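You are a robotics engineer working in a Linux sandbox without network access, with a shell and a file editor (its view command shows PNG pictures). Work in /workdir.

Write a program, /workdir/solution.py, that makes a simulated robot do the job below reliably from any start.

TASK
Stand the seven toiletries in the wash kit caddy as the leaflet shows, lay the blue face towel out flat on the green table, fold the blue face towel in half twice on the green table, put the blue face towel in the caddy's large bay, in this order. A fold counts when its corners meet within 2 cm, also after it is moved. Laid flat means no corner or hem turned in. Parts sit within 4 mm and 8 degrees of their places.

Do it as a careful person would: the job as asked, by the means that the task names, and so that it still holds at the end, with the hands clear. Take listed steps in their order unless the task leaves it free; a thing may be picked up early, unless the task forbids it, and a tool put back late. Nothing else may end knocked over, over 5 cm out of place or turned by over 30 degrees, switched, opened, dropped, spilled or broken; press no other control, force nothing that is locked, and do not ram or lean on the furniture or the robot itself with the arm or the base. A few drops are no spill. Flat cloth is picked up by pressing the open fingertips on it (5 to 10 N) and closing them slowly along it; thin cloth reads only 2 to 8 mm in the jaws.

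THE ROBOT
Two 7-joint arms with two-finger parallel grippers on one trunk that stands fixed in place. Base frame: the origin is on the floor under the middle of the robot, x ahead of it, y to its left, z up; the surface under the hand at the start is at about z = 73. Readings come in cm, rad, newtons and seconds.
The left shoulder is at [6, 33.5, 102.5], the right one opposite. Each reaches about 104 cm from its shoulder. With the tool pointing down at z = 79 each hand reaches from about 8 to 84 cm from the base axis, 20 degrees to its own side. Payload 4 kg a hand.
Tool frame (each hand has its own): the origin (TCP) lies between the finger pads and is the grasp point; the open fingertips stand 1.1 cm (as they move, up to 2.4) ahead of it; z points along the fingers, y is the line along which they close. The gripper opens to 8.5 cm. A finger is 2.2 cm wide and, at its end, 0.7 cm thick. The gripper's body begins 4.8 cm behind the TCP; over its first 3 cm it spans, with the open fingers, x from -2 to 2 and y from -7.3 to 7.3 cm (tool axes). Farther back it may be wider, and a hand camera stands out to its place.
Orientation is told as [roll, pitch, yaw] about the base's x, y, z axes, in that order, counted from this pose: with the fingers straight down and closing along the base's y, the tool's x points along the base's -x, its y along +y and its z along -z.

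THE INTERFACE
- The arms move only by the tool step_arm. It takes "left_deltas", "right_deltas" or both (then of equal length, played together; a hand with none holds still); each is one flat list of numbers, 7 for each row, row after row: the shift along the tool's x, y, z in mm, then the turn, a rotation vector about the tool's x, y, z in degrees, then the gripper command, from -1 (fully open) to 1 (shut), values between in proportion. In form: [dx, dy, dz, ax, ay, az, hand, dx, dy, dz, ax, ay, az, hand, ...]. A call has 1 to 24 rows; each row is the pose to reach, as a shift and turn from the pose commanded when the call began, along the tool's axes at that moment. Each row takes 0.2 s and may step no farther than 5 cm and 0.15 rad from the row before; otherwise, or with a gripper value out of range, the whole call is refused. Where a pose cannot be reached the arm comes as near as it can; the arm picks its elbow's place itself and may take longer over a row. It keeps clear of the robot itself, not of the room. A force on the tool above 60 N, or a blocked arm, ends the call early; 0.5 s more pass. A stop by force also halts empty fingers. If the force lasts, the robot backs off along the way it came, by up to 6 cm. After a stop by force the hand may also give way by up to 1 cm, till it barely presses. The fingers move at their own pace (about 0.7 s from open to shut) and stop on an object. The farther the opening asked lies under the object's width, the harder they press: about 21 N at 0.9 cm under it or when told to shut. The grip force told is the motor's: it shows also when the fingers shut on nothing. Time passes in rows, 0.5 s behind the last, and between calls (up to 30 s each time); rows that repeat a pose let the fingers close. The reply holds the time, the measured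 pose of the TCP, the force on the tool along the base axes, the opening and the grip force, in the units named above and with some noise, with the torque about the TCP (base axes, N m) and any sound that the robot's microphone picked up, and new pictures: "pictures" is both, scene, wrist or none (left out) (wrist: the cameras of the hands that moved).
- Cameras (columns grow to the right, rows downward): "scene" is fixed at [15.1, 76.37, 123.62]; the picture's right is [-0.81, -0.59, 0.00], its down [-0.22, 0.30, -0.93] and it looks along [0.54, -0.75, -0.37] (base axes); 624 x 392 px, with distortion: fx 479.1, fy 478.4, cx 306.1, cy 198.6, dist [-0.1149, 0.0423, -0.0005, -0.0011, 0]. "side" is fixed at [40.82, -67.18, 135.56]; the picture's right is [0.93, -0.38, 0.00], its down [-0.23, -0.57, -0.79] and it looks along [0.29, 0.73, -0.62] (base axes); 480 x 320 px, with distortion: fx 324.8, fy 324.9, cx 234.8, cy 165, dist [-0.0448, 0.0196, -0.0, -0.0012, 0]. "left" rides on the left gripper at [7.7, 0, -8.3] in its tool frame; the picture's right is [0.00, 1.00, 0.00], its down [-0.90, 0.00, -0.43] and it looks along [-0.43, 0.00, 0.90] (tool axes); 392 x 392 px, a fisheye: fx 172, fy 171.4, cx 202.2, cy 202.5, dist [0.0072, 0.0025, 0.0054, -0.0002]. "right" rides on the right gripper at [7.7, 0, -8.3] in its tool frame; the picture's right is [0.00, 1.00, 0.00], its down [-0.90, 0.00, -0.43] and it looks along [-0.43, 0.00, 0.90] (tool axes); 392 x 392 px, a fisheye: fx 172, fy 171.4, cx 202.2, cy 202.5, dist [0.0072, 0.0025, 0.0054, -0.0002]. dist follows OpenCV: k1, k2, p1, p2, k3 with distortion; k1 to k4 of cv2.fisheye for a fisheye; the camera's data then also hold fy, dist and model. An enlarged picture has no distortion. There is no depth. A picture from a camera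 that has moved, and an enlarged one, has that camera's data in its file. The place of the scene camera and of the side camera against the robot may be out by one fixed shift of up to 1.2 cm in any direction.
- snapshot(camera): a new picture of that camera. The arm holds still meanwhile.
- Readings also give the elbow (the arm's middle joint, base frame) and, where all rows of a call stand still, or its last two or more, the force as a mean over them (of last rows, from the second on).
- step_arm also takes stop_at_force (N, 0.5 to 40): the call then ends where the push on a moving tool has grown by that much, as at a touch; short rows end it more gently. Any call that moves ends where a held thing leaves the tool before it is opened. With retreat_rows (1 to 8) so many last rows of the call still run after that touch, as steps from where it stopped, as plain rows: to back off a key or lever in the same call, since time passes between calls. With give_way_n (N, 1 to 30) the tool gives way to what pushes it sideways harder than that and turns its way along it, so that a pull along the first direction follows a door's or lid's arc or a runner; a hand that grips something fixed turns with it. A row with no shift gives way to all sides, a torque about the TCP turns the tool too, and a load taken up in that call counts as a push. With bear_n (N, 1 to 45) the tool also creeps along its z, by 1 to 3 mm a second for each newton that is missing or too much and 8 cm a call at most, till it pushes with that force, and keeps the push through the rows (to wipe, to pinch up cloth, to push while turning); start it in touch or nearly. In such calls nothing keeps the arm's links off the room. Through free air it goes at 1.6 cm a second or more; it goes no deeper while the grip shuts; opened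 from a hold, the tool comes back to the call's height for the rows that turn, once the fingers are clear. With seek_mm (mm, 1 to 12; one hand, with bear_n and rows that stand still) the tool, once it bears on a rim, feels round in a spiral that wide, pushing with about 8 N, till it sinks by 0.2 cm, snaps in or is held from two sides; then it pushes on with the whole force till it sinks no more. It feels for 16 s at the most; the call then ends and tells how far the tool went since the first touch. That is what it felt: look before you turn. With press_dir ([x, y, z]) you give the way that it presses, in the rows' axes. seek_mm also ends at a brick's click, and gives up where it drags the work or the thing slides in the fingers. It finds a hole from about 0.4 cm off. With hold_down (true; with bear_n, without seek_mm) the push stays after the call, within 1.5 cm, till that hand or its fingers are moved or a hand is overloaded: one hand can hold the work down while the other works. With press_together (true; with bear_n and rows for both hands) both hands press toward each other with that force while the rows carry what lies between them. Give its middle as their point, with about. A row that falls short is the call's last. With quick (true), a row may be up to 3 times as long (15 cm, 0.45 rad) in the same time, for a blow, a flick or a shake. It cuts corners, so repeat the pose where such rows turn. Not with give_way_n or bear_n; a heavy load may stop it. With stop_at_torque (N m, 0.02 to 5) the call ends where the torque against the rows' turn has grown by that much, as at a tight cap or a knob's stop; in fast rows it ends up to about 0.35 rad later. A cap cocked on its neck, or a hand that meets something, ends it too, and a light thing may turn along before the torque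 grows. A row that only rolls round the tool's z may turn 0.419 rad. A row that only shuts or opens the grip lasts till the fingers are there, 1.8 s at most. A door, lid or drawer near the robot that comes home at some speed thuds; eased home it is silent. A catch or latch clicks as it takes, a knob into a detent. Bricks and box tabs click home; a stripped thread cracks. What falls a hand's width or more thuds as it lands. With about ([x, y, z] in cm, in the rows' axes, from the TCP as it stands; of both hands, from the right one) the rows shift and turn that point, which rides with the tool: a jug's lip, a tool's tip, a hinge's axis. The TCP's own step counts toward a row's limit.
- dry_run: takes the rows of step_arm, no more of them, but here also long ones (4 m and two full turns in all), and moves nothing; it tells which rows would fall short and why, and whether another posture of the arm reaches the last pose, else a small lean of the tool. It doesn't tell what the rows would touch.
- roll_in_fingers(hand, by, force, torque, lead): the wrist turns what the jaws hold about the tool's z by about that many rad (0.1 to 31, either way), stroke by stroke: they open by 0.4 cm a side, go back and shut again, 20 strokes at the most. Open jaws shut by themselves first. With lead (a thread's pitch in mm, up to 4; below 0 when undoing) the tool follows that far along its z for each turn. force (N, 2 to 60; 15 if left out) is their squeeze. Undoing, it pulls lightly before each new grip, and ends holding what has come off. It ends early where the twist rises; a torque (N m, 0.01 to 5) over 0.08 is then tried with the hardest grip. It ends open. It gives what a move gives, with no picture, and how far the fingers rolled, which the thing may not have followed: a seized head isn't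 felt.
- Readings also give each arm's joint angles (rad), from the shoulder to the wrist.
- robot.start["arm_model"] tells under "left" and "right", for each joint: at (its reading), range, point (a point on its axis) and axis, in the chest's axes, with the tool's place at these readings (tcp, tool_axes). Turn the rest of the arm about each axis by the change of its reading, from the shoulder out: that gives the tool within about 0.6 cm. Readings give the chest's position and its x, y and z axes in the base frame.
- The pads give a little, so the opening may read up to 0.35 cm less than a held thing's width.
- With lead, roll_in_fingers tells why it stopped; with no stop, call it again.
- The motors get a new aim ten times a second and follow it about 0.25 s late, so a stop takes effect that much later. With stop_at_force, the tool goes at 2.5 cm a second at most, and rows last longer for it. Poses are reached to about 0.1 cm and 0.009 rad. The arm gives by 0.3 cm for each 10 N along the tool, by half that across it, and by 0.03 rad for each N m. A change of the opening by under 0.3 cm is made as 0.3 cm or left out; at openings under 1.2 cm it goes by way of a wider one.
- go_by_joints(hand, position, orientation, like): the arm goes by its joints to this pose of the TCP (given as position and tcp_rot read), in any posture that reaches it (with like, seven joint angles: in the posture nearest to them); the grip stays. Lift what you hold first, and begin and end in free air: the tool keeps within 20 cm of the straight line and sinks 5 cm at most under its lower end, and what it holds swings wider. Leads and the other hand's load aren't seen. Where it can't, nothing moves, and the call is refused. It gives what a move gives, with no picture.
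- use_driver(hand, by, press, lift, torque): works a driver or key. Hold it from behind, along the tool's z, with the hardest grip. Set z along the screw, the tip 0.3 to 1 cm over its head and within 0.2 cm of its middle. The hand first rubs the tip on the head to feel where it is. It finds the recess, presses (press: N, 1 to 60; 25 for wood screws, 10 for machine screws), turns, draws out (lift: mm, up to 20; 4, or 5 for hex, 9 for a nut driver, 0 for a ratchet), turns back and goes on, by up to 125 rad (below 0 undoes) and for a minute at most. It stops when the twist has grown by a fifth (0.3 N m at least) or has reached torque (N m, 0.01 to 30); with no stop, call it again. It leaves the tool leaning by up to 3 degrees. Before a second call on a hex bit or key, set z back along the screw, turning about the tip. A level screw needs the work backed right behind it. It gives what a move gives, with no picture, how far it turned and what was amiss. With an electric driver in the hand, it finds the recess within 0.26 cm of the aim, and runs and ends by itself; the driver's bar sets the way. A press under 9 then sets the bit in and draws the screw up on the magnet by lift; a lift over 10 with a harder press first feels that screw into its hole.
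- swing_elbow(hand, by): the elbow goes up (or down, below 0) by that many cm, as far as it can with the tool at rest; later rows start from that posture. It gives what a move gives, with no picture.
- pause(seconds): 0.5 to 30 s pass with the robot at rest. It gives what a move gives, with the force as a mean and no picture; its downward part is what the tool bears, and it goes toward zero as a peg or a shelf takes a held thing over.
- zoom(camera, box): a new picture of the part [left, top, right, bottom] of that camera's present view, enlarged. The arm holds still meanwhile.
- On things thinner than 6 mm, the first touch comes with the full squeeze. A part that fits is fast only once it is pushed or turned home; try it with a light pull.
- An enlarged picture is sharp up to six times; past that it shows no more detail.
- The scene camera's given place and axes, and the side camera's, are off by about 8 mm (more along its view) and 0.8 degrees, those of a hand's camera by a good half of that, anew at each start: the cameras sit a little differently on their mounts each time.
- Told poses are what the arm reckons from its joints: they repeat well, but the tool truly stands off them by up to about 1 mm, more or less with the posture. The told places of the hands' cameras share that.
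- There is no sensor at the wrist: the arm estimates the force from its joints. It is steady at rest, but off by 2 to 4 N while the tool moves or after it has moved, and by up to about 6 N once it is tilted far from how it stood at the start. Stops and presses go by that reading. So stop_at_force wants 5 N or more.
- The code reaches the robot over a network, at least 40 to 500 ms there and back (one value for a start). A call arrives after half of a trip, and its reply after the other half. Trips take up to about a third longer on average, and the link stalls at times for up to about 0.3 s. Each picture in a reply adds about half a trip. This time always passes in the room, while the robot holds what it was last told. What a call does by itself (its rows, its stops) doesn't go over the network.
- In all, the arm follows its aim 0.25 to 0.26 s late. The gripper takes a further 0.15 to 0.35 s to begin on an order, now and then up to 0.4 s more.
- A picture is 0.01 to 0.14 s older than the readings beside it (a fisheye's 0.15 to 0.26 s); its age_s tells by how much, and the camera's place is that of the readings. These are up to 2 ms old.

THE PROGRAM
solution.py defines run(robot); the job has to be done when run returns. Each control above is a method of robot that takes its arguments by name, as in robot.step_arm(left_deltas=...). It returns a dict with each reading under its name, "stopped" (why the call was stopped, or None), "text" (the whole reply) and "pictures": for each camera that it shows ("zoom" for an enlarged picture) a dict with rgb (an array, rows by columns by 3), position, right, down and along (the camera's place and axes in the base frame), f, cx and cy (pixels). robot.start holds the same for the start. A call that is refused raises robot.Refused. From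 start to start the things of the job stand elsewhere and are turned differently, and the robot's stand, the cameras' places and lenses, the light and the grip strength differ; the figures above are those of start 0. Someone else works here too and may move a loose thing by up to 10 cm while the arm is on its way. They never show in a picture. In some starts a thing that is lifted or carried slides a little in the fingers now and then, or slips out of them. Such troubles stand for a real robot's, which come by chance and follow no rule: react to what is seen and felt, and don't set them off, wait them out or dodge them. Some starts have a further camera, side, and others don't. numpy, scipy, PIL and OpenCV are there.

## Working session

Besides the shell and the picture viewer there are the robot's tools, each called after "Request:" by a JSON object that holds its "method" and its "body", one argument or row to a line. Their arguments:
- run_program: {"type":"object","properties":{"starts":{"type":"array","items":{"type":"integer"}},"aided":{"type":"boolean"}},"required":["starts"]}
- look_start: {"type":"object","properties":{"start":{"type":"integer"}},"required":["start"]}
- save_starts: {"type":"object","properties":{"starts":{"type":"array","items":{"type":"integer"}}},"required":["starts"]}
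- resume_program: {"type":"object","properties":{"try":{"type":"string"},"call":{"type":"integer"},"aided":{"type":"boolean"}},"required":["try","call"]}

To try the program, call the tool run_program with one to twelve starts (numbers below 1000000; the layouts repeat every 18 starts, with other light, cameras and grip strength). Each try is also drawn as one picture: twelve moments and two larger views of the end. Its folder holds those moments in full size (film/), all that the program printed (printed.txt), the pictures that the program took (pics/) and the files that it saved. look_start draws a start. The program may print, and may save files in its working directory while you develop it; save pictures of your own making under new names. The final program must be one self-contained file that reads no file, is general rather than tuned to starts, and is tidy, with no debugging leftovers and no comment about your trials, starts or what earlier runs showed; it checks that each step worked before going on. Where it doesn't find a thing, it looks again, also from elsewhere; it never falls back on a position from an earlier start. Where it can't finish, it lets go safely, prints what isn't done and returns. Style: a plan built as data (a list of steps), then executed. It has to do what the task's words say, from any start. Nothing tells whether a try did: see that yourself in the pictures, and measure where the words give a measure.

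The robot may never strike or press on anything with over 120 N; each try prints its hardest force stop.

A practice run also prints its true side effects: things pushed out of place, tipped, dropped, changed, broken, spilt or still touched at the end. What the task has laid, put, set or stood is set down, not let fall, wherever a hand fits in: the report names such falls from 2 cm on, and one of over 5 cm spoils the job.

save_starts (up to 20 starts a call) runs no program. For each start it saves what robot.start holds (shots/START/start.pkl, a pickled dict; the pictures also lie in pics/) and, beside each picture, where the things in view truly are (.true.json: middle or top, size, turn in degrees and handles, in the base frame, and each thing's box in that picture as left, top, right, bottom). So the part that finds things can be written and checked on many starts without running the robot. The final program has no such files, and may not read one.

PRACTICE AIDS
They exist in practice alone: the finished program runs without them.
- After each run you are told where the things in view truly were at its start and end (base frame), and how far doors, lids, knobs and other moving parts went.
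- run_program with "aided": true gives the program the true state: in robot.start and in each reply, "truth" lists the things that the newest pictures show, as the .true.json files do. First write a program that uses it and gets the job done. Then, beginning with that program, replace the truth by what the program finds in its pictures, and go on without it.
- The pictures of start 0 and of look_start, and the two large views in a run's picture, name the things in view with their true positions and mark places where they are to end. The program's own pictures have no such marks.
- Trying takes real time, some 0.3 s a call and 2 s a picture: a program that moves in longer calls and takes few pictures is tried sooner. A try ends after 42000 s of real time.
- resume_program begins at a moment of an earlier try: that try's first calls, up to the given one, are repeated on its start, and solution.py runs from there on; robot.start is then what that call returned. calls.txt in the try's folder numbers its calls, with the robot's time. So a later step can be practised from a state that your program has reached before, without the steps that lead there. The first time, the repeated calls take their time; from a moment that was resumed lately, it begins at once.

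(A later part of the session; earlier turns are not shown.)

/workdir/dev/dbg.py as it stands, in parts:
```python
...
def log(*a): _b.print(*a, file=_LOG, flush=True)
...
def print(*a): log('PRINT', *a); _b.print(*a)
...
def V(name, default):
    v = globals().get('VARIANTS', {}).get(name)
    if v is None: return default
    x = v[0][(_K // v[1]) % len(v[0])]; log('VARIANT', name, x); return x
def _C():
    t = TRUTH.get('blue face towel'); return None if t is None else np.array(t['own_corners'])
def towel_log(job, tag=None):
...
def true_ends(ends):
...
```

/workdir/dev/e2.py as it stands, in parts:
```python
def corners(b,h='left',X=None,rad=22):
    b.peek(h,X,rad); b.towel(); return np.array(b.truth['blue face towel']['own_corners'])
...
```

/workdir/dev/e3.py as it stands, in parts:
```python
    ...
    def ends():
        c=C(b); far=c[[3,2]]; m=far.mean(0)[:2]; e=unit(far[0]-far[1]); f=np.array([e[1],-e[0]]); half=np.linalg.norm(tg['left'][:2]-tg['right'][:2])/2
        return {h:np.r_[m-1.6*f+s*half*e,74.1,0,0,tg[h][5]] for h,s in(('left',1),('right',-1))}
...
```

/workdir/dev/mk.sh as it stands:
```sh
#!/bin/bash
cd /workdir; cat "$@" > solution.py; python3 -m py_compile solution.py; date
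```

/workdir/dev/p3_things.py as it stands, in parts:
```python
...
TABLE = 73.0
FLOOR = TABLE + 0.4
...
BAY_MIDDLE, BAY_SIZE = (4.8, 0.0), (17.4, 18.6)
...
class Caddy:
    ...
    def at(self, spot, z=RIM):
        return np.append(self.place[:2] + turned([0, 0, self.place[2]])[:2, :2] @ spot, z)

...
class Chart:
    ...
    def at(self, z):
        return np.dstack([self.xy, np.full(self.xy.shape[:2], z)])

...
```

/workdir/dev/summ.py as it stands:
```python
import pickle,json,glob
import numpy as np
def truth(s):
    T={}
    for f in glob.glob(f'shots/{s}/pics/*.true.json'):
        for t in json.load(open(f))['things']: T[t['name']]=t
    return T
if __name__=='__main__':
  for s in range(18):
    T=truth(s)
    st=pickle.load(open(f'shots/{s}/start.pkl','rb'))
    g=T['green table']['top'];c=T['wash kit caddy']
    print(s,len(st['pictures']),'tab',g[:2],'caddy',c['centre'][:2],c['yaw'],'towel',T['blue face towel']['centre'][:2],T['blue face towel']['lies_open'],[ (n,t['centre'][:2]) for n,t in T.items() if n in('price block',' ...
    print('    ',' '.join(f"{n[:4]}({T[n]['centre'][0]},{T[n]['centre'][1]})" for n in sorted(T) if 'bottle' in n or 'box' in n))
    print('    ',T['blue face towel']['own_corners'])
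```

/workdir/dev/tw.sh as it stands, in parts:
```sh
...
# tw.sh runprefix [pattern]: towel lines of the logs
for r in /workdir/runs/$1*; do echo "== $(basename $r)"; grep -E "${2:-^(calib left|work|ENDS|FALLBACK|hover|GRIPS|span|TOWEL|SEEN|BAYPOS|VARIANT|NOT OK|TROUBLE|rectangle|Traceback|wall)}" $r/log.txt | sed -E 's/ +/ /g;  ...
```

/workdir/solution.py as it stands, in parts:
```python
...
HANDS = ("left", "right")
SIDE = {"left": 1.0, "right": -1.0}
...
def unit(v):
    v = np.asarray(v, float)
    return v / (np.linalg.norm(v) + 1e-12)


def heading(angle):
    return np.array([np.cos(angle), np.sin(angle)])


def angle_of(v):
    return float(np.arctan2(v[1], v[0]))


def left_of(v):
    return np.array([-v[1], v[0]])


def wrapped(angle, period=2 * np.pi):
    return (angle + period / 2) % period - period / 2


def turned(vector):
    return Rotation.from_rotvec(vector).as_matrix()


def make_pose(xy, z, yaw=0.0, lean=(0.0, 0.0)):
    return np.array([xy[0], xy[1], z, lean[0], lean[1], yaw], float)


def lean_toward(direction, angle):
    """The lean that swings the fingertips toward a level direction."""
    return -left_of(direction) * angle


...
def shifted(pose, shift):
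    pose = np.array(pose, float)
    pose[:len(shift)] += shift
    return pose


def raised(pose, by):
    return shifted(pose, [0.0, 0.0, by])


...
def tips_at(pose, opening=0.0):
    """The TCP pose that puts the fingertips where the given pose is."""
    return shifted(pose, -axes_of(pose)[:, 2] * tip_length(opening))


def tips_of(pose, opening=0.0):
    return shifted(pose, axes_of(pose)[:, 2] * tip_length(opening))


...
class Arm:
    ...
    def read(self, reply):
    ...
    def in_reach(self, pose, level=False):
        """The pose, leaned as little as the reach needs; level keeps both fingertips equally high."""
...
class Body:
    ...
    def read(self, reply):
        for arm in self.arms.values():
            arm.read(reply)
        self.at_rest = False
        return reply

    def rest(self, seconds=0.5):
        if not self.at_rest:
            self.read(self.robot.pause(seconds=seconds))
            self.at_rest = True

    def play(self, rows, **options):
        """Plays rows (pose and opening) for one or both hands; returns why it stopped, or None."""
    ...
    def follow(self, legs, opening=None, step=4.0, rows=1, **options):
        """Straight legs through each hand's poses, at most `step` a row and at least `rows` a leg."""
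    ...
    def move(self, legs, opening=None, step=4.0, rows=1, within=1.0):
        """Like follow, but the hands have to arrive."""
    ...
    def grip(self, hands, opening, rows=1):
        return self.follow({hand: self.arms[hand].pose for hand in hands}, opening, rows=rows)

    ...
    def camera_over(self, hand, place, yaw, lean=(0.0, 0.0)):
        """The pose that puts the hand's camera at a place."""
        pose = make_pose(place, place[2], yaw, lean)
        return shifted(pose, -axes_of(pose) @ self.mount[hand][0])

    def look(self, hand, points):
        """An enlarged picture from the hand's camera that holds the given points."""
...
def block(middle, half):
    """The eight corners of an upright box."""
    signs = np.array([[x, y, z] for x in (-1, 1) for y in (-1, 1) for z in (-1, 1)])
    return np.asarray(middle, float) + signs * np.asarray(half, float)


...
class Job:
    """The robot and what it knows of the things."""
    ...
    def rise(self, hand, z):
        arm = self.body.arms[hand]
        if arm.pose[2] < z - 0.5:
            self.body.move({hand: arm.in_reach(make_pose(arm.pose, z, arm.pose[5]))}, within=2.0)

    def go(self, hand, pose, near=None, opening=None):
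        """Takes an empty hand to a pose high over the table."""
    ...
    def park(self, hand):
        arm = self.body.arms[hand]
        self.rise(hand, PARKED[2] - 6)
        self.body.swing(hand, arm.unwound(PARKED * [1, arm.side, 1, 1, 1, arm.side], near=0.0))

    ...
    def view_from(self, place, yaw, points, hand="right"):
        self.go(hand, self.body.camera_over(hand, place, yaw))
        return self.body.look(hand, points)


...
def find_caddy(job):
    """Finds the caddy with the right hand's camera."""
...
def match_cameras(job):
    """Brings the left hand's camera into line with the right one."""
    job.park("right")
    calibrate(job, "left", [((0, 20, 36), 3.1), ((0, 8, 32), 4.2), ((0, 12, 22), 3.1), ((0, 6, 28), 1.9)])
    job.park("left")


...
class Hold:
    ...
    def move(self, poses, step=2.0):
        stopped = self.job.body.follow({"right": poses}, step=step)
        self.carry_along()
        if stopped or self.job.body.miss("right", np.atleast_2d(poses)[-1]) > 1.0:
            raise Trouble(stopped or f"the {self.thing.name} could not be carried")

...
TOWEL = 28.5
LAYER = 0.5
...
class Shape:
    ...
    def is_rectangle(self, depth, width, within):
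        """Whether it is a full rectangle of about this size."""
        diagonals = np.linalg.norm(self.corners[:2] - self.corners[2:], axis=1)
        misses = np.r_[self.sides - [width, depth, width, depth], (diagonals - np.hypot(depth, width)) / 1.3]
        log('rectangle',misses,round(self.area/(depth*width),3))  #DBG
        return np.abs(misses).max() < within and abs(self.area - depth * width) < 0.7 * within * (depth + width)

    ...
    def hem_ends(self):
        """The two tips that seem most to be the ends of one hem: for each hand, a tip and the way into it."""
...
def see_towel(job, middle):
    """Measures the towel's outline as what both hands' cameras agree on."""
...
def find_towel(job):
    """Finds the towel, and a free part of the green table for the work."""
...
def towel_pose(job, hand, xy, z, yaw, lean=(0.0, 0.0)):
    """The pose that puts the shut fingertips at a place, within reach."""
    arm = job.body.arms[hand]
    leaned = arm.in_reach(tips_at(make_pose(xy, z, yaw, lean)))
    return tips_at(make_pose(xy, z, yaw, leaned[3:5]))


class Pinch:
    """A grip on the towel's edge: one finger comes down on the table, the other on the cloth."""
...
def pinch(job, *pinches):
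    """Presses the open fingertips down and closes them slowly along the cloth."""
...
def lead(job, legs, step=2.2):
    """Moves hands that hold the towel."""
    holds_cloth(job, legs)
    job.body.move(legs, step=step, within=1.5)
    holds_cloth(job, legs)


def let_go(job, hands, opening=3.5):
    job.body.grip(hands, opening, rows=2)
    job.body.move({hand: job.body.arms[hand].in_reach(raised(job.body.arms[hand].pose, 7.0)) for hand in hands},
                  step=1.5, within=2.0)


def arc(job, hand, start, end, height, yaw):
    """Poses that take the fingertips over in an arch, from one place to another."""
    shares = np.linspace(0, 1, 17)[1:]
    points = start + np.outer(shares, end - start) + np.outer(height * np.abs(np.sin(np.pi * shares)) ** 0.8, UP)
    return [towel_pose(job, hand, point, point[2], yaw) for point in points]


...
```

View /workdir/dev/a.png

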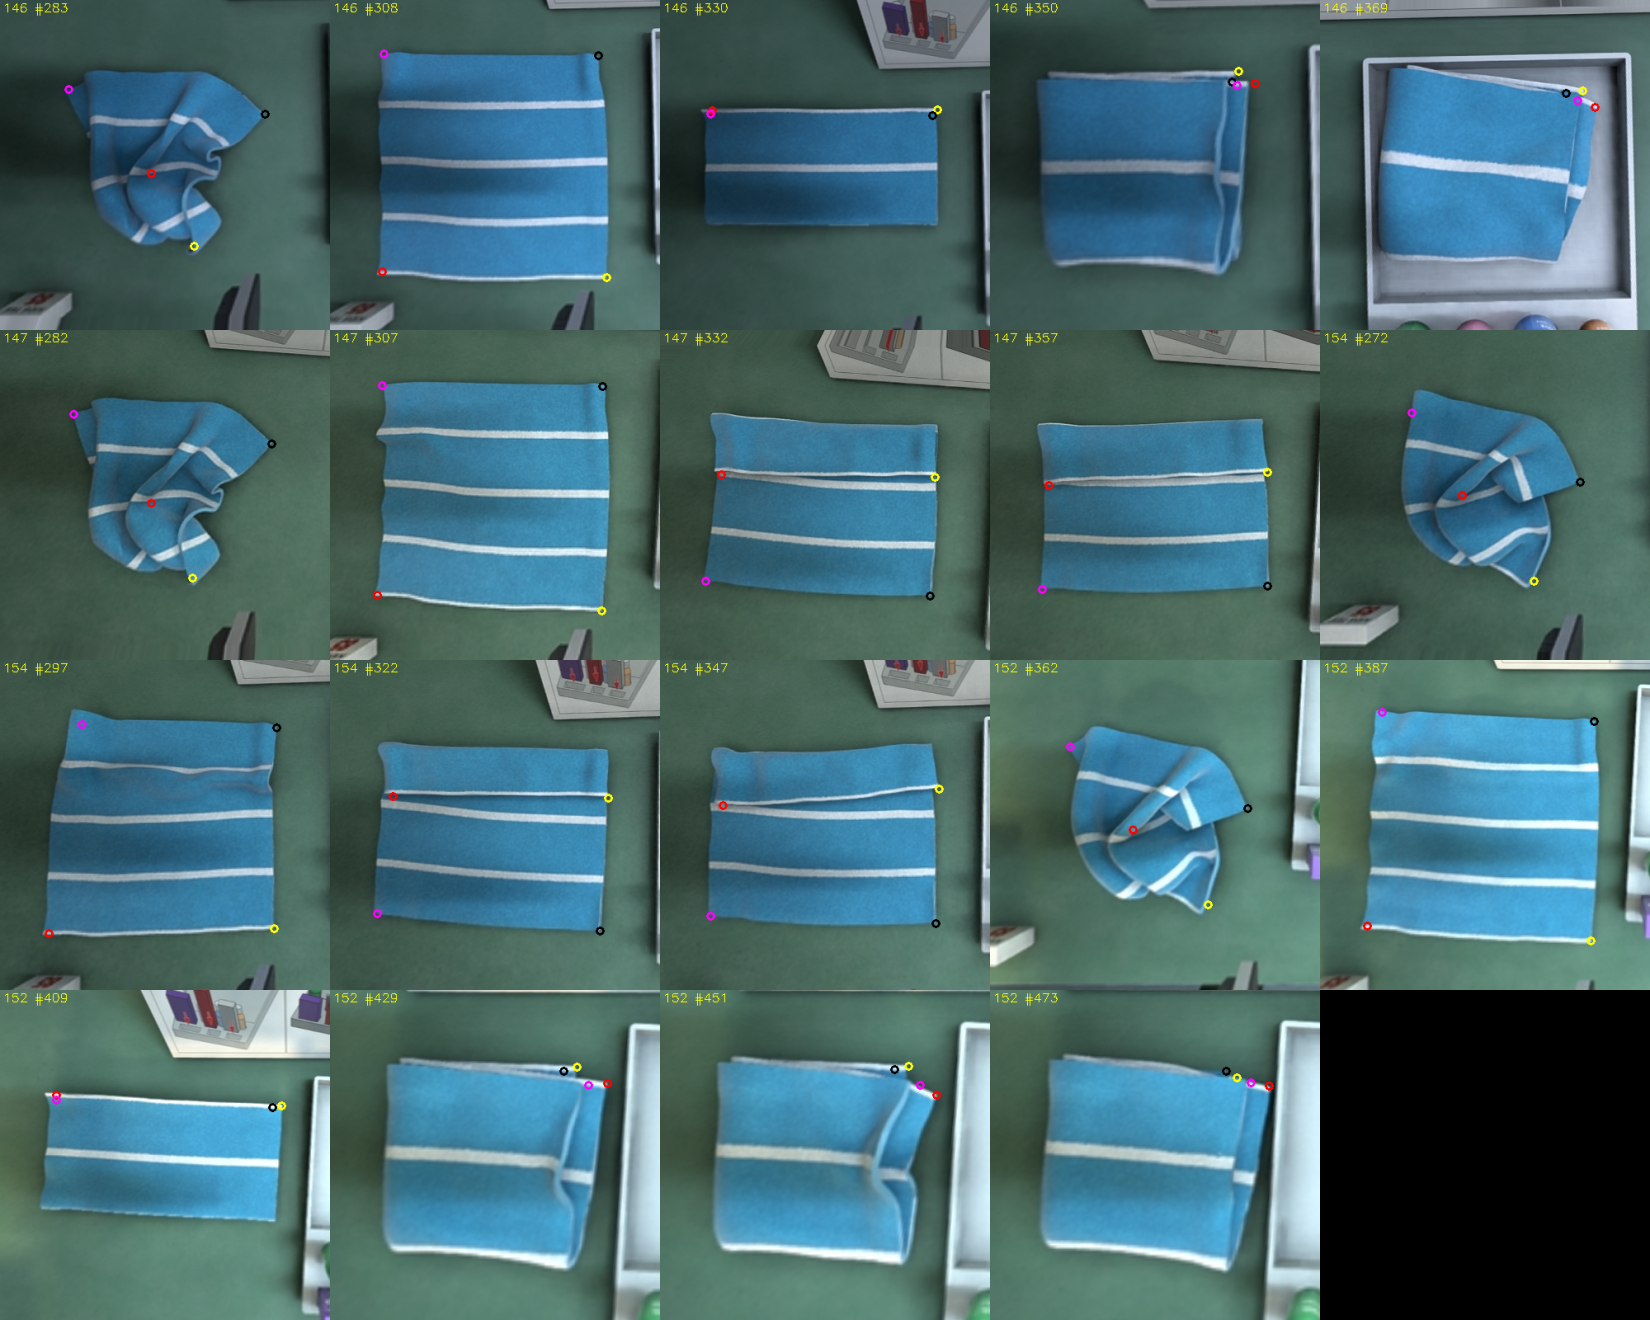

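```bash
cd /workdir
sed -n 1,150p dev/p4_toiletries.py; cat dev/ts.py
```

```text
# ---------------------------------------------------------------- looking round

PARKED = make_pose((35.0, 52.0), 103.0, 0.9)


class Job:
    """The robot and what it knows of the things."""

    def __init__(self, robot):
        self.body = Body(robot)
        self.left, self.right = (self.body.arms[hand] for hand in HANDS)
        self.toiletries = leaflet()
        self.caddy = Caddy(self.toiletries)
        self.palettes = {hand: Palette() for hand in HANDS}
        self.towel = self.work_place = None

    def rise(self, hand, z):
        arm = self.body.arms[hand]
        if arm.pose[2] < z - 0.5:
            self.body.move({hand: arm.in_reach(make_pose(arm.pose, z, arm.pose[5]))}, within=2.0)

    def go(self, hand, pose, near=None, opening=None):
        """Takes an empty hand to a pose high over the table."""
        arm = self.body.arms[hand]
        pose = arm.in_reach(arm.unwound(pose, near))
        self.rise(hand, min(pose[2], TABLE + 20))
        if abs(pose[5] - arm.pose[5]) > 1.7:
            self.rise(hand, TABLE + 22)
            self.body.swing(hand, arm.in_reach(make_pose(pose, max(pose[2], TABLE + 22), pose[5])))
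        self.body.move({hand: pose}, opening)

    def park(self, hand):
        arm = self.body.arms[hand]
        self.rise(hand, PARKED[2] - 6)
        self.body.swing(hand, arm.unwound(PARKED * [1, arm.side, 1, 1, 1, arm.side], near=0.0))

    def others(self, thing=None):
        return [other.hull() for other in self.toiletries if other is not thing and other.foot is not None]

    def view_from(self, place, yaw, points, hand="right"):
        self.go(hand, self.body.camera_over(hand, place, yaw))
        return self.body.look(hand, points)


def calibrate(job, hand, eyes):
    """Fits the caddy and the true mount of a hand's camera to several views; tells whether they fit."""
    caddy, body = job.caddy, job.body
    deck = caddy.laid(caddy.edges())[:, 0]
    views = [job.view_from(deck.mean(0) + offset, yaw, np.vstack([deck + 2 * UP, deck - 2 * UP]), hand)
             for offset, yaw in eyes]
    caddy_spread = (9, 9, 1) if hand == "right" else (0.01, 0.01, 0.0003)
    values, share = fit_outlines(
        lambda p: [(View(view.picture, p[3:]), caddy.laid(caddy.edges(), p[:3])) for view in views],
        np.r_[caddy.place, np.zeros(6)], (1.2, 0.8, 0.6, 0.4, 0.25, 0.15),
        spread=(*caddy_spread, 0.5, 0.5, 0.5, 0.01, 0.01, 0.01))
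    log('calib',hand,values[:6],np.degrees(values[6:]),share)  #DBG
    if share < 0.6:
        return False
    caddy.place, body.camera_error[hand] = values[:3], values[3:]
    chart = Chart(caddy.place[:2] - 25, caddy.place[:2] + 25, 0.5)
    colours, seen = chart.paint(views[0], TABLE)
    beside = seen & caddy.covers(chart.xy, 6.0) & ~caddy.covers(chart.xy, 2.5)
    greenish = beside & (colours[..., 1] > 1.1 * colours[..., 0]) & (colours[..., 1] > 0.95 * colours[..., 2])
    job.palettes[hand] = Palette(np.median(colours[greenish], 0))
    return True


def find_caddy(job):
    """Finds the caddy with the right hand's camera."""
    eyes = [((-7, 16, 40), -1.2), ((-7, -14, 40), -1.2), ((0, 0, 21), -1.2), ((0, 0, 30), -2.8), ((0, 0, 21), -4.4)]
    for place in ((50, -22, 116), (44, -42, 114), (48, 4, 114), (36, -16, 118)):
        view = job.view_from(place, -1.0, block([place[0] + 8, place[1], TABLE], [28, 28, 0]))
        job.caddy.place, score = spot_caddy(job.caddy, view)
        log('spot',job.caddy.place,score)  #DBG
        if score > 0.3 and calibrate(job, "right", eyes):
            return
    raise Trouble("the caddy was not found")


def match_cameras(job):
    """Brings the left hand's camera into line with the right one."""
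    job.park("right")
    calibrate(job, "left", [((0, 20, 36), 3.1), ((0, 8, 32), 4.2), ((0, 12, 22), 3.1), ((0, 6, 28), 1.9)])
    job.park("left")


def follow_caddy(job, view):
    """Refits the caddy in a view of the right hand; tells whether it was there."""
    caddy, arm = job.caddy, job.right
    gripper = [block([0, 0, -low - 2], [front, half, 2]) @ arm.axes.T + arm.pose[:3]
               for _, front, half, low in gripper_parts(arm.opening)[:3]]
    edges = caddy.edges()
    points = caddy.laid(edges)[:, 0]
    edges = edges[view.shows(view.project(points), 8) & ~view.hides(job.others() + gripper, points)]
    if len(edges) < 6:
        return False
    place, share = fit_outlines(lambda p: [(view, caddy.laid(edges, p))], caddy.place, (0.3, 0.15),
                                spread=(0.1, 0.1, 0.002))
    log('caddy',place-caddy.place,round(share,2),len(edges))  #DBG
    if share > 0.45:
        caddy.place = place
    return share > 0.45


def survey(job, shift=(0.0, 0.0)):
    """Views of the table round the caddy from three places."""
    views = []
    for offset in ((-14, -14), (-19, 4), (-17, 24)):
        place = job.caddy.place[:2] + offset + shift
        place[0] = np.clip(place[0], 36, 54)
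        views.append(job.view_from([*place, TABLE + 41], -1.57, block([place[0] + 4, place[1], RIM], [27, 23, 0])))
    return views


def find_toiletries(job, shift=(0.0, 0.0)):
    """Notes the likely places of all toiletries that are not stowed."""
    views = survey(job, shift)
    chart = Chart(job.caddy.place[:2] - [46, 34], job.caddy.place[:2] + [22, 54], 0.25)
    free = ~job.caddy.covers(chart.xy, 0.5)
    for thing in sorted(job.toiletries, key=lambda thing: thing.colour == "white"):
        if not thing.stowed:
            scores = standing_scores(thing, views, chart, job.palettes["right"]) * free
            peaks = list(chart.peaks(scores, 3, 4.5))
            log('peaks',thing.name,np.array([[*p,s] for p,s in peaks]).ravel())  #DBG
            thing.likely = [xy for xy, score in peaks if score > max(0.05, 0.3 * peaks[0][1])]
            thing.foot = None
            if thing.likely:
                thing.stand(thing.likely[0])
                free &= np.linalg.norm(chart.xy - thing.likely[0], axis=2) > 2.4


# ---------------------------------------------------------------- standing the toiletries in the caddy

def look_down_on(job, thing, xy, yaw, z=TABLE):
    """Measures a standing thing from straight above; tells whether it is there."""
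    eye = [*xy, max(z + thing.height + 17, TABLE + 26)]
    view = job.view_from(eye, yaw, block([*xy, z + thing.height], [4.5, 4.5, 0.5]))
    found = fit_standing(thing, view, job.palettes["right"], xy, z)
    if found is not None:
        thing.stand(found[:2], found[2], z)
    return found is not None


def locate(job, thing):
    for shift in (None, (0, 0), (7, 9), (-6, -9)):
        if shift is not None:
            find_toiletries(job, shift)
        if any(look_down_on(job, thing, xy, job.right.pose[5]) for xy in thing.likely):
# compact towel summary: ts.py runprefix
import sys,glob,re,numpy as np
def nums(s): return [float(x) for x in re.findall(r'-?\d+\.?\d*',s)]
def f(a): return ','.join(f'{x:.1f}' for x in a)
for r in sorted(glob.glob('/workdir/runs/'+sys.argv[1]+'*')):
    s=int(r.split('start')[1]); print(f'== {s} L{s%18}',end=' ')
    for l in open(r+'/log.txt'):
        l=l.strip()
        if l.startswith('ENDS'): n=nums(l); print(f'\n  ends{n[0]:.0f}{n[2]:.0f} e{max(n[1],n[3]):.1f}',end=' ')
        elif l.startswith('GRIPS'): print('g'+'/'.join(map(str,nums(l))),end=' ')
        elif l.startswith('span') and 'None' not in l: print(l[:10],end=' ')
        elif l.startswith('VARIANT'): print(l[8:].replace(' ','='),end=' ')
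        elif l.startswith('TOWEL') and 'find_towel' not in l:
            m=re.search(r'c2 \[(.*?)\] d0 \[(.*?)\] d1 \[(.*?)\] d3 \[(.*?)\] top (\S+) open (\S+)',l); c2,d0,d1,d3=[np.array(nums(m[i])) for i in (1,2,3,4)]
            h='hang' in l
            if h and '-h' not in sys.argv: continue
            P=np.array([d0,d1,0*d1,d3]); D=np.linalg.norm(P[:,None]-P[None],axis=2); H=np.linalg.norm(P[:,None,:2]-P[None,:,:2],axis=2)
            if 'fold_away' in l: print(('(' if h else '')+f'F1 L[{f(d0-d3)}] R[{f(d1)}] c3[{f(d3[:2])}]',end=') ' if h else '\n  ')
            elif 'fold_across' in l or 'put_in' in l: print(('(' if h else '')+('F2' if 'across' in l else 'BAY')+f' c2[{f(c2[:2])}] 0[{f(d0)}] 1[{f(d1)}] 3[{f(d3)}] max{H.max():.1f}/{D.max():.1f}',end=') ' if h else '\n  ')
            else: print(f'open{m[6]} top{m[5]} c2[{f(c2[:2])}] c3[{f(d3)}] c1[{f(d1[:2])}]',end=' ')
        elif l.startswith('rectangle'): n=nums(l); print(f'r{min(n[:6]):.1f}..{max(n[:6]):.1f}',end=' ')
        elif l.startswith('BAYPOS'): print('pos',f(nums(l)[4:6]),end=' ')
        elif l.startswith(('TROUBLE','NOT OK','Traceback')): print('!!'+l[:70],end=' ')
    print()
```

```bash
cd /workdir && for s in 146 161; do grep -E "pinch<(put_in|fold_acr)" runs/011_start$s/log.txt | sed -E 's/ q\[[^]]*\]//g; s/ +/ /g; s/\[ /[/g' | cut -c1-150; done; cd dev; python3 - <<'E'
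from summ import *
import numpy as np
for s in range(18):
    T=truth(s); 
    if isinstance(T,list): T={t['name']:t for t in T}
    c=[t for n,t in T.items() if 'caddy' in n][0]; cc=np.array(c['centre'])
    it=[(n[:4],np.round(np.array(t['centre'][:2])-cc[:2],0)) for n,t in T.items() if any(k in n for k in('bottle','box'))]
    print(s,np.round(cc[:2],0),[ (n,list(p)) for n,p in it if p[1]>9])
E
```

```text
#332 548s step go<pinch<fold_across<attempt L[63.76 27.45 84.84][10 0 180] F[0 2 -3] w5.04 g0
#334 549s zoom still_there<pinch<fold_across<attempt
#335 552s step pinch<fold_across<attempt L[63.79 27.44 78.64][10 0 180] F[1 0 -2] w5.04 g0
#336 554s step pinch<fold_across<attempt L[63.8 27.46 75.87][10 0 180] F[0 1 -2] w5.04 g0
#337 555s step pinch<fold_across<attempt L[63.81 27.49 75.51][10 0 -180] F[-2 3 8] w5.16 g3
#338 558s step pinch<fold_across<attempt L[63.98 25.93 75.73][11 1 -180] F[-1 3 5] w1.13 g20
#339 559s step pinch<fold_across<attempt L[63.83 25.82 76.13][10 0 -180] F[0 1 -1] w1.03 g19
#353 588s step go<pinch<put_in_bay<attempt R[65.47 0.8 84.91][-17 0 180] F[0 0 1] w6.0 g0
#355 590s zoom still_there<pinch<put_in_bay<attempt
#356 592s step pinch<put_in_bay<attempt R[65.45 0.77 78.86][-17 0 179] F[0 0 1] w6.0 g0
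#357 594s step pinch<put_in_bay<attempt R[65.49 0.71 76.13][-17 0 179] F[2 1 1] w6.0 g0
#358 595s step pinch<put_in_bay<attempt R[65.48 0.85 75.71][-17 0 179] F[-2 -2 7] w6.05 g1
#359 598s step pinch<put_in_bay<attempt R[65.66 2.45 76.21][-18 1 179] F[-1 -2 10] w1.2 g20
#360 599s step pinch<put_in_bay<attempt R[65.55 2.53 76.66][-17 0 179] F[-1 1 4] w1.08 g19
#331 532s step go<pinch<fold_across<attempt L[73.48 21.23 84.7 ][10 0 180] F[1 0 1] w5.04 g0
#333 533s zoom still_there<pinch<fold_across<attempt
#334 535s step pinch<fold_across<attempt L[73.6 21.2 78.74][10 0 180] F[2 -1 1] w5.04 g0
#335 537s step pinch<fold_across<attempt L[73.51 21.18 75.97][10 0 180] F[2 -1 2] w5.04 g0
#336 538s step pinch<fold_across<attempt L[73.49 21.06 75.58][10 0 180] F[1 0 3] w5.04 g0
#337 541s step pinch<fold_across<attempt L[73.67 19.66 75.9 ][10 0 180] F[3 2 7] w0.61 g28
#338 542s step pinch<fold_across<attempt L[73.45 19.49 76.27][10 0 180] F[2 0 0] w0.56 g27
#352 571s step go<pinch<put_in_bay<attempt R[71.13 -4.16 84.79][-17 0 -177] F[-1 0 0] w6.05 g0
#354 572s zoom still_there<pinch<put_in_bay<attempt
#355 575s step pinch<put_in_bay<attempt R[71.15 -4.28 79. ][-17 0 -178] F[-1 0 -1] w6.05 g0
#356 577s step pinch<put_in_bay<attempt R[71.23 -4.24 76.1 ][-17 0 -178] F[-1 0 2] w6.05 g0
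#357 578s step pinch<put_in_bay<attempt R[71.2 -4.18 75.83][-17 0 -178] F[-1 -1 5] w6.08 g1
#358 581s step pinch<put_in_bay<attempt R[71.39 -2.64 76.76][-18 1 -177] F[-2 -2 11] w0.99 g36
#359 582s step pinch<put_in_bay<attempt R[71.28 -2.63 77.04][-18 0 -177] F[1 1 4] w0.91 g35Traceback (most recent call last):
  File "<stdin>", line 6, in <module>
IndexError: list index out of range
```

```bash
cd /workdir && cat > dev/e7.py <<'E'

VARIANTS={'rel2':(('plain','sweep'),1),'roll2':((0,1),2),'first':((0,1),4)}
def peek(job,hand,tag):
    arm=job.body.arms[hand]; job.body.look(hand,block(tips_of(arm.pose)[:3],[5,6.5,2])); towel_log(job,tag)
def rolled(each,inner,opening,thick):
    lean=np.arcsin(thick/(opening+.7)); line=np.append(each.inward*np.cos(lean),np.sin(lean))
    tips=inner-opening/2*line
    return np.append(tips_at(make_pose(tips,tips[2],each.pose[5],each.pose[3:5]+lean_toward(each.inward,lean-each.lean)),opening),opening)
def pinch1(job,each,thick=None,pics=True):
    body,hand=job.body,each.hand; arm=body.arms[hand]
    job.go(hand,raised(each.pose,9.0),each.yaw,each.opening); each.pose[5]=arm.pose[5]
    body.move({hand:raised(each.pose,3.0)},step=2.0)
    body.follow({hand:raised(each.pose,0.2)},step=0.5,stop_at_force=12)
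    body.follow({hand:arm.pose},rows=3,bear_n=7)
    if pics: peek(job,hand,'p-press')
    if thick:
        inner=tips_of(arm.pose,each.opening)[:3]+each.opening/2*np.append(each.inward*np.cos(each.lean),np.sin(each.lean))
        last=thick+1.2
        rows=[rolled(each,inner,w,thick) for w in np.arange(each.opening-.35,last-.01,-.35)]
        rows+=[rows[-1]]*2
        body.play({hand:rows},bear_n=7)
        if pics: peek(job,hand,'p-half')
        body.follow({hand:shifted(arm.pose,each.inward*.3)},0.0,rows=4)
    else:
        body.follow({hand:shifted(arm.pose,each.shift)},0.0,rows=8,bear_n=7)
    body.follow({hand:raised(arm.pose,0.9)},rows=2)
    log('GRIPS',[arm.opening])
    if pics: peek(job,hand,'p-shut')
    return tips_of(arm.pose)[:2]
def mk(job,hand,xy,inward,yaw,opening,thick,lean,shift):
    p=Pinch(job,hand,xy,inward,yaw,opening,thick,lean,shift); p.lean=lean; return p
def release(job,outward,opening,sweep,rise=0.0):
    arms=job.body.arms
    job.body.follow({h:shifted(arms[h].pose,o*(opening-arms[h].opening)/2) for h,o in outward.items()},opening,rows=3)
    if sweep: job.body.follow({h:shifted(arms[h].pose,[*(o*sweep),rise]) for h,o in outward.items()},step=.6)
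    job.body.move({h:arms[h].in_reach(raised(arms[h].pose,7.0)) for h in outward},step=1.5,within=2.0)
def lay_out(job,attempt):
    towel=job.towel; ends,pinches=towel.hem_ends(),[]
    true_ends({h:e[0] for h,e in ends.items()})
    along=unit(ends['left'][0]-ends['right'][0])
    way=np.sign((towel.middle-ends['right'][0])@left_of(along))
    across=attempt>0
    for hand,(tip,into) in ends.items():
        turn,straight=-SIDE[hand]*way,angle_of(-SIDE[hand]*along)
        hem=heading(straight+np.clip(wrapped(angle_of(into)-turn*np.pi/4-straight),-0.45,0.45)); side=turn*left_of(hem)
        yaw=angle_of(-SIDE[hand]*hem)-np.pi/2+np.pi*SIDE[hand]
        if across: pinches.append(Pinch(job,hand,tip+1.8*hem+1.2*side,side,yaw+np.pi/2*SIDE[hand],4.5,LAYER,0.05,1.8))
        else: pinches.append(Pinch(job,hand,tip+1.6*(hem+side),hem,yaw,5.0,LAYER,0.1,1.0))
    held=pinch(job,*pinches); x,y=job.work_place
    def both(ahead,z,span):
        return {hand:towel_pose(job,hand,(x+way*ahead,y+SIDE[hand]*span/2),z,np.pi*SIDE[hand]*(1.5 if across else 1),lean_toward(heading(0.0),0.0 if across else 0.15)) for hand in HANDS}
    span=np.linalg.norm(held['left']-held['right'])
    lead(job,{hand:raised(job.body.arms[hand].pose,8.0) for hand in HANDS})
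    lead(job,both(-13,TABLE+31,max(span,19.0)),step=1.6)
    strained=job.body.follow(both(-14.6,TABLE+31,TOWEL-(3.5 if across else 5.5)),step=0.5,stop_at_force=14)
    job.body.rest(1.0)
    span=job.left.pose[1]-job.right.pose[1]-(0.6 if strained else 0.0)
    log('span',span,strained)
    legs=[both(a,TABLE+z,span) for a,z in ((-14.6,28),(-7.6,21),(6.4,7),(9.4,2),(11.4,0.8))]
    lead(job,{hand:[p[hand] for p in legs] for hand in HANDS})
    if across: release(job,{h:np.array([way,0.]) for h in HANDS},2.2,2.5)
    else: release(job,{h:np.array([0.,SIDE[h]]) for h in HANDS},2.2,3.0)
    see_towel(job,job.work_place)
def fold_away(job,attempt):
    towel=job.towel; along=unit(towel.corners[0]-towel.corners[1]); inward=-left_of(along)
    yaws={hand:angle_of(inward)+1.5*np.pi*SIDE[hand] for hand in HANDS}
    held=pinch(job,*(Pinch(job,hand,corner+1.2*inward-1.8*SIDE[hand]*along,inward,yaws[hand],4.5,LAYER,0.06*attempt,1.8) for hand,corner in zip(HANDS,towel.corners)))
    span=np.linalg.norm(held['left']-held['right'])
    middle=towel.corners[2:].mean(0)-2.8*towel.far-0.6*towel.left
    lead(job,{hand:arc(job,hand,np.append(held[hand],TABLE+0.4),np.append(middle+SIDE[hand]*span/2*towel.left,TABLE+1.3),11.5,yaws[hand]) for hand in HANDS},step=4.5)
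    let_go(job,HANDS); see_towel(job,towel.middle+5*towel.far)
def fold_across(job,attempt):
    towel=job.towel; yaw,back=angle_of(towel.far)+np.pi,4.5
    dl,dr=(unit(towel.corners[n]-towel.corners[f]) for n,f in ((0,3),(1,2)))
    job.rise('right',TABLE+20); job.go('right',shifted(job.right.pose,[-6.0,-20.0]))
    roll=V('roll2',0)
    held=pinch1(job,mk(job,'left',towel.corners[3]+back*dl-(1.8 if roll else 1.4)*towel.left,-towel.left,yaw,5.0,1.1,0.16,1.5),0.9 if roll else None)
    end=towel.corners[2]+back*dr+4.6*towel.left
    lead(job,{'left':arc(job,'left',np.append(held,TABLE+0.5),np.append(end,TABLE+2.5),11.5,yaw)},step=4.5)
    peek(job,'left','p-down')
    release(job,{'left':-towel.left},3.0,3.5 if V('rel2','')=='sweep' else 0,0.2)
    peek(job,'left','p-open')
    see_towel(job,towel.middle-7*towel.left)
def carry(job,kind,bay):
    towel,caddy=job.towel,job.caddy; log('VARIANT','carry',kind)
    c=towel.corners[2]; near=unit(towel.corners[1]-towel.corners[2]); left=towel.left
    if kind=='corner':
        inward=unit(near+left); yaw=angle_of(inward)-2*np.pi
        held=pinch1(job,mk(job,'right',c+2.7*inward,inward,yaw,8.5,0.0,0.0,0.0))
        steps=((0,2),(2,6),(6,12),(8,18)); lean=np.zeros(2)
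    else:
        inward=left; yaw=angle_of(towel.far)-np.pi
        held=pinch1(job,mk(job,'right',c+4.5*near+3.0*left,left,yaw,7.0,1.9,0.2,0.0),1.5)
        steps=((0,2),(2,6),(4,10),(5,14)); lean=job.right.pose[3:5]
    z0=tips_of(job.right.pose)[2]-TABLE-.9; yaw=job.right.pose[5]
    up=[towel_pose(job,'right',held+a*inward,TABLE+z0+z,yaw,lean*(1-z/steps[-1][1])) for a,z in steps]
    lead(job,{'right':up[:2]},step=1.8); peek(job,'right','p-up')
    lead(job,{'right':up[2:]},step=1.8); job.body.rest(); job.body.look('left',block(tips_of(job.right.pose)[:3]-[0,0,8],[12,12,12])); towel_log(job,'p-hang')
    log('SIZE',TRUTH['blue face towel'].get('centre'),TRUTH['blue face towel'].get('size'),tips_of(job.right.pose)[:3])
    to,turn,floor=held,0.0,TABLE
    if bay:
        turn=caddy.place[2]-angle_of(towel.far); R=turned([0,0,turn])[:2,:2]
        to=caddy.at(BAY_MIDDLE)[:2]+R@(held-towel.corners.mean(0)); inward=R@inward; floor=FLOOR
    down=[towel_pose(job,'right',to+a*inward,floor+z0+z,yaw+turn,lean*(1-z/steps[-1][1])) for a,z in (steps[-1],)+steps[::-1]+((0,.4),)]
    if bay: down[0]=raised(down[0],2)
    lead(job,{'right':down},step=1.8)
    peek(job,'right','p-down')
    if kind=='corner':
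        job.body.grip(['right'],5.5,rows=4); job.body.move({'right':job.right.in_reach(raised(job.right.pose,8))},step=1.5,within=2)
    else:
        job.body.follow({'right':shifted(job.right.pose,[0,0,.8])},rows=2); release(job,{'right':-inward},4.0,2.0 if not bay else 1.0,0.2)
    if bay:
        job.view_from(caddy.at(BAY_MIDDLE,TABLE+30),-np.pi,block(caddy.at(BAY_MIDDLE),[12,12,0])); towel_log(job,'bay')
    else: see_towel(job,towel.middle)
def put_in_bay(job,kind,bay):
    m=job.towel.middle; job.go('left',job.body.camera_over('left',[min(m[0],58)-6,m[1]+34,TABLE+24],np.pi*.9,lean_toward(heading(-1.57),.5))); carry(job,kind,bay)
def run(robot):
    job=Job(robot); job.park('left'); find_caddy(job); match_cameras(job); find_towel(job)
    for a in range(3):
        lay_out(job,a)
        if job.towel.is_rectangle(28.2,28.7,0.7 if a==0 else 1.3): break
    fold_away(job,0); job.towel.is_rectangle(14.4,28.8,1)
    fold_across(job,0); job.towel.is_rectangle(14.4,14.8,1)
    k=['corner','edge']; k=k[::-1] if V('first',0) else k
    put_in_bay(job,k[0],False); put_in_bay(job,k[1],False); put_in_bay(job,k[0],True)
E
python3 - <<'E'
s=open('/workdir/dev/ts.py').read()
s=s.replace("h='hang' in l","h='hang' in l or ' p-' in l").replace("elif 'fold_across' in l or 'put_in' in l: print(('(' if h else '')+('F2' if 'across' in l else 'BAY')","elif h or 'fold_across' in l or 'put_in' in l or 'carry' in l: print(('('+l.split()[1] if h else 'F2' if 'across' in l else 'BAY' if 'bay' in l.split()[1] else 'CAR')")
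open('/workdir/dev/ts.py','w').write(s)
E
dev/mk.sh dev/p[1-5]_*.py dev/e7.py dev/dbg.py && python3 -m py_compile solution.py && grep -n "def at\|def own\|^BAY\|^FLOOR\|^RIM" -A3 dev/p3_things.py | head -40
```

```text
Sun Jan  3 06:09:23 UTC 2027
6:FLOOR = TABLE + 0.4
7:RIM = TABLE + 2.4
8-CAP = 1.4
9-CADDY_SIZE = (28.2, 19.8)
10:BAY_MIDDLE, BAY_SIZE = (4.8, 0.0), (17.4, 18.6)
11-TABLE_GREEN = np.array([0.76, 1.0, 0.89])
12-COLOURS = {  # hue, how far it may differ, least saturation
13-    "green": (140, 22, 0.45), "pink": (322, 22, 0.18), "blue": (217, 11, 0.55), "orange": (32, 16, 0.45),
--
90:    def at(self, spot, z=RIM):
91-        return np.append(self.place[:2] + turned([0, 0, self.place[2]])[:2, :2] @ spot, z)
92-
93:    def own(self, points):
94-        return (np.asarray(points)[..., :2] - self.place[:2]) @ turned([0, 0, self.place[2]])[:2, :2]
95-
96-    def covers(self, points, margin=0.0):
--
132:    def at(self, z):
133-        return np.dstack([self.xy, np.full(self.xy.shape[:2], z)])
134-
135-    def paint(self, view, z, image=None):
```

```bash
cd /workdir && python3 - <<'E'
s=open('dev/e7.py').read()
s=s.replace("np.pi*.9,lean_toward(heading(-1.57),.5)","np.pi*1.6,lean_toward(heading(-1.26),.4)").replace("0.0,rows=8,bear_n=7)","0.0,rows=8 if each.opening<8 else 13,bear_n=7)")
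open('dev/e7.py','w').write(s)
E
dev/mk.sh dev/p[1-5]_*.py dev/e7.py dev/dbg.py && python3 -m py_compile solution.py
```

```text
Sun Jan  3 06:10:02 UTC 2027
```

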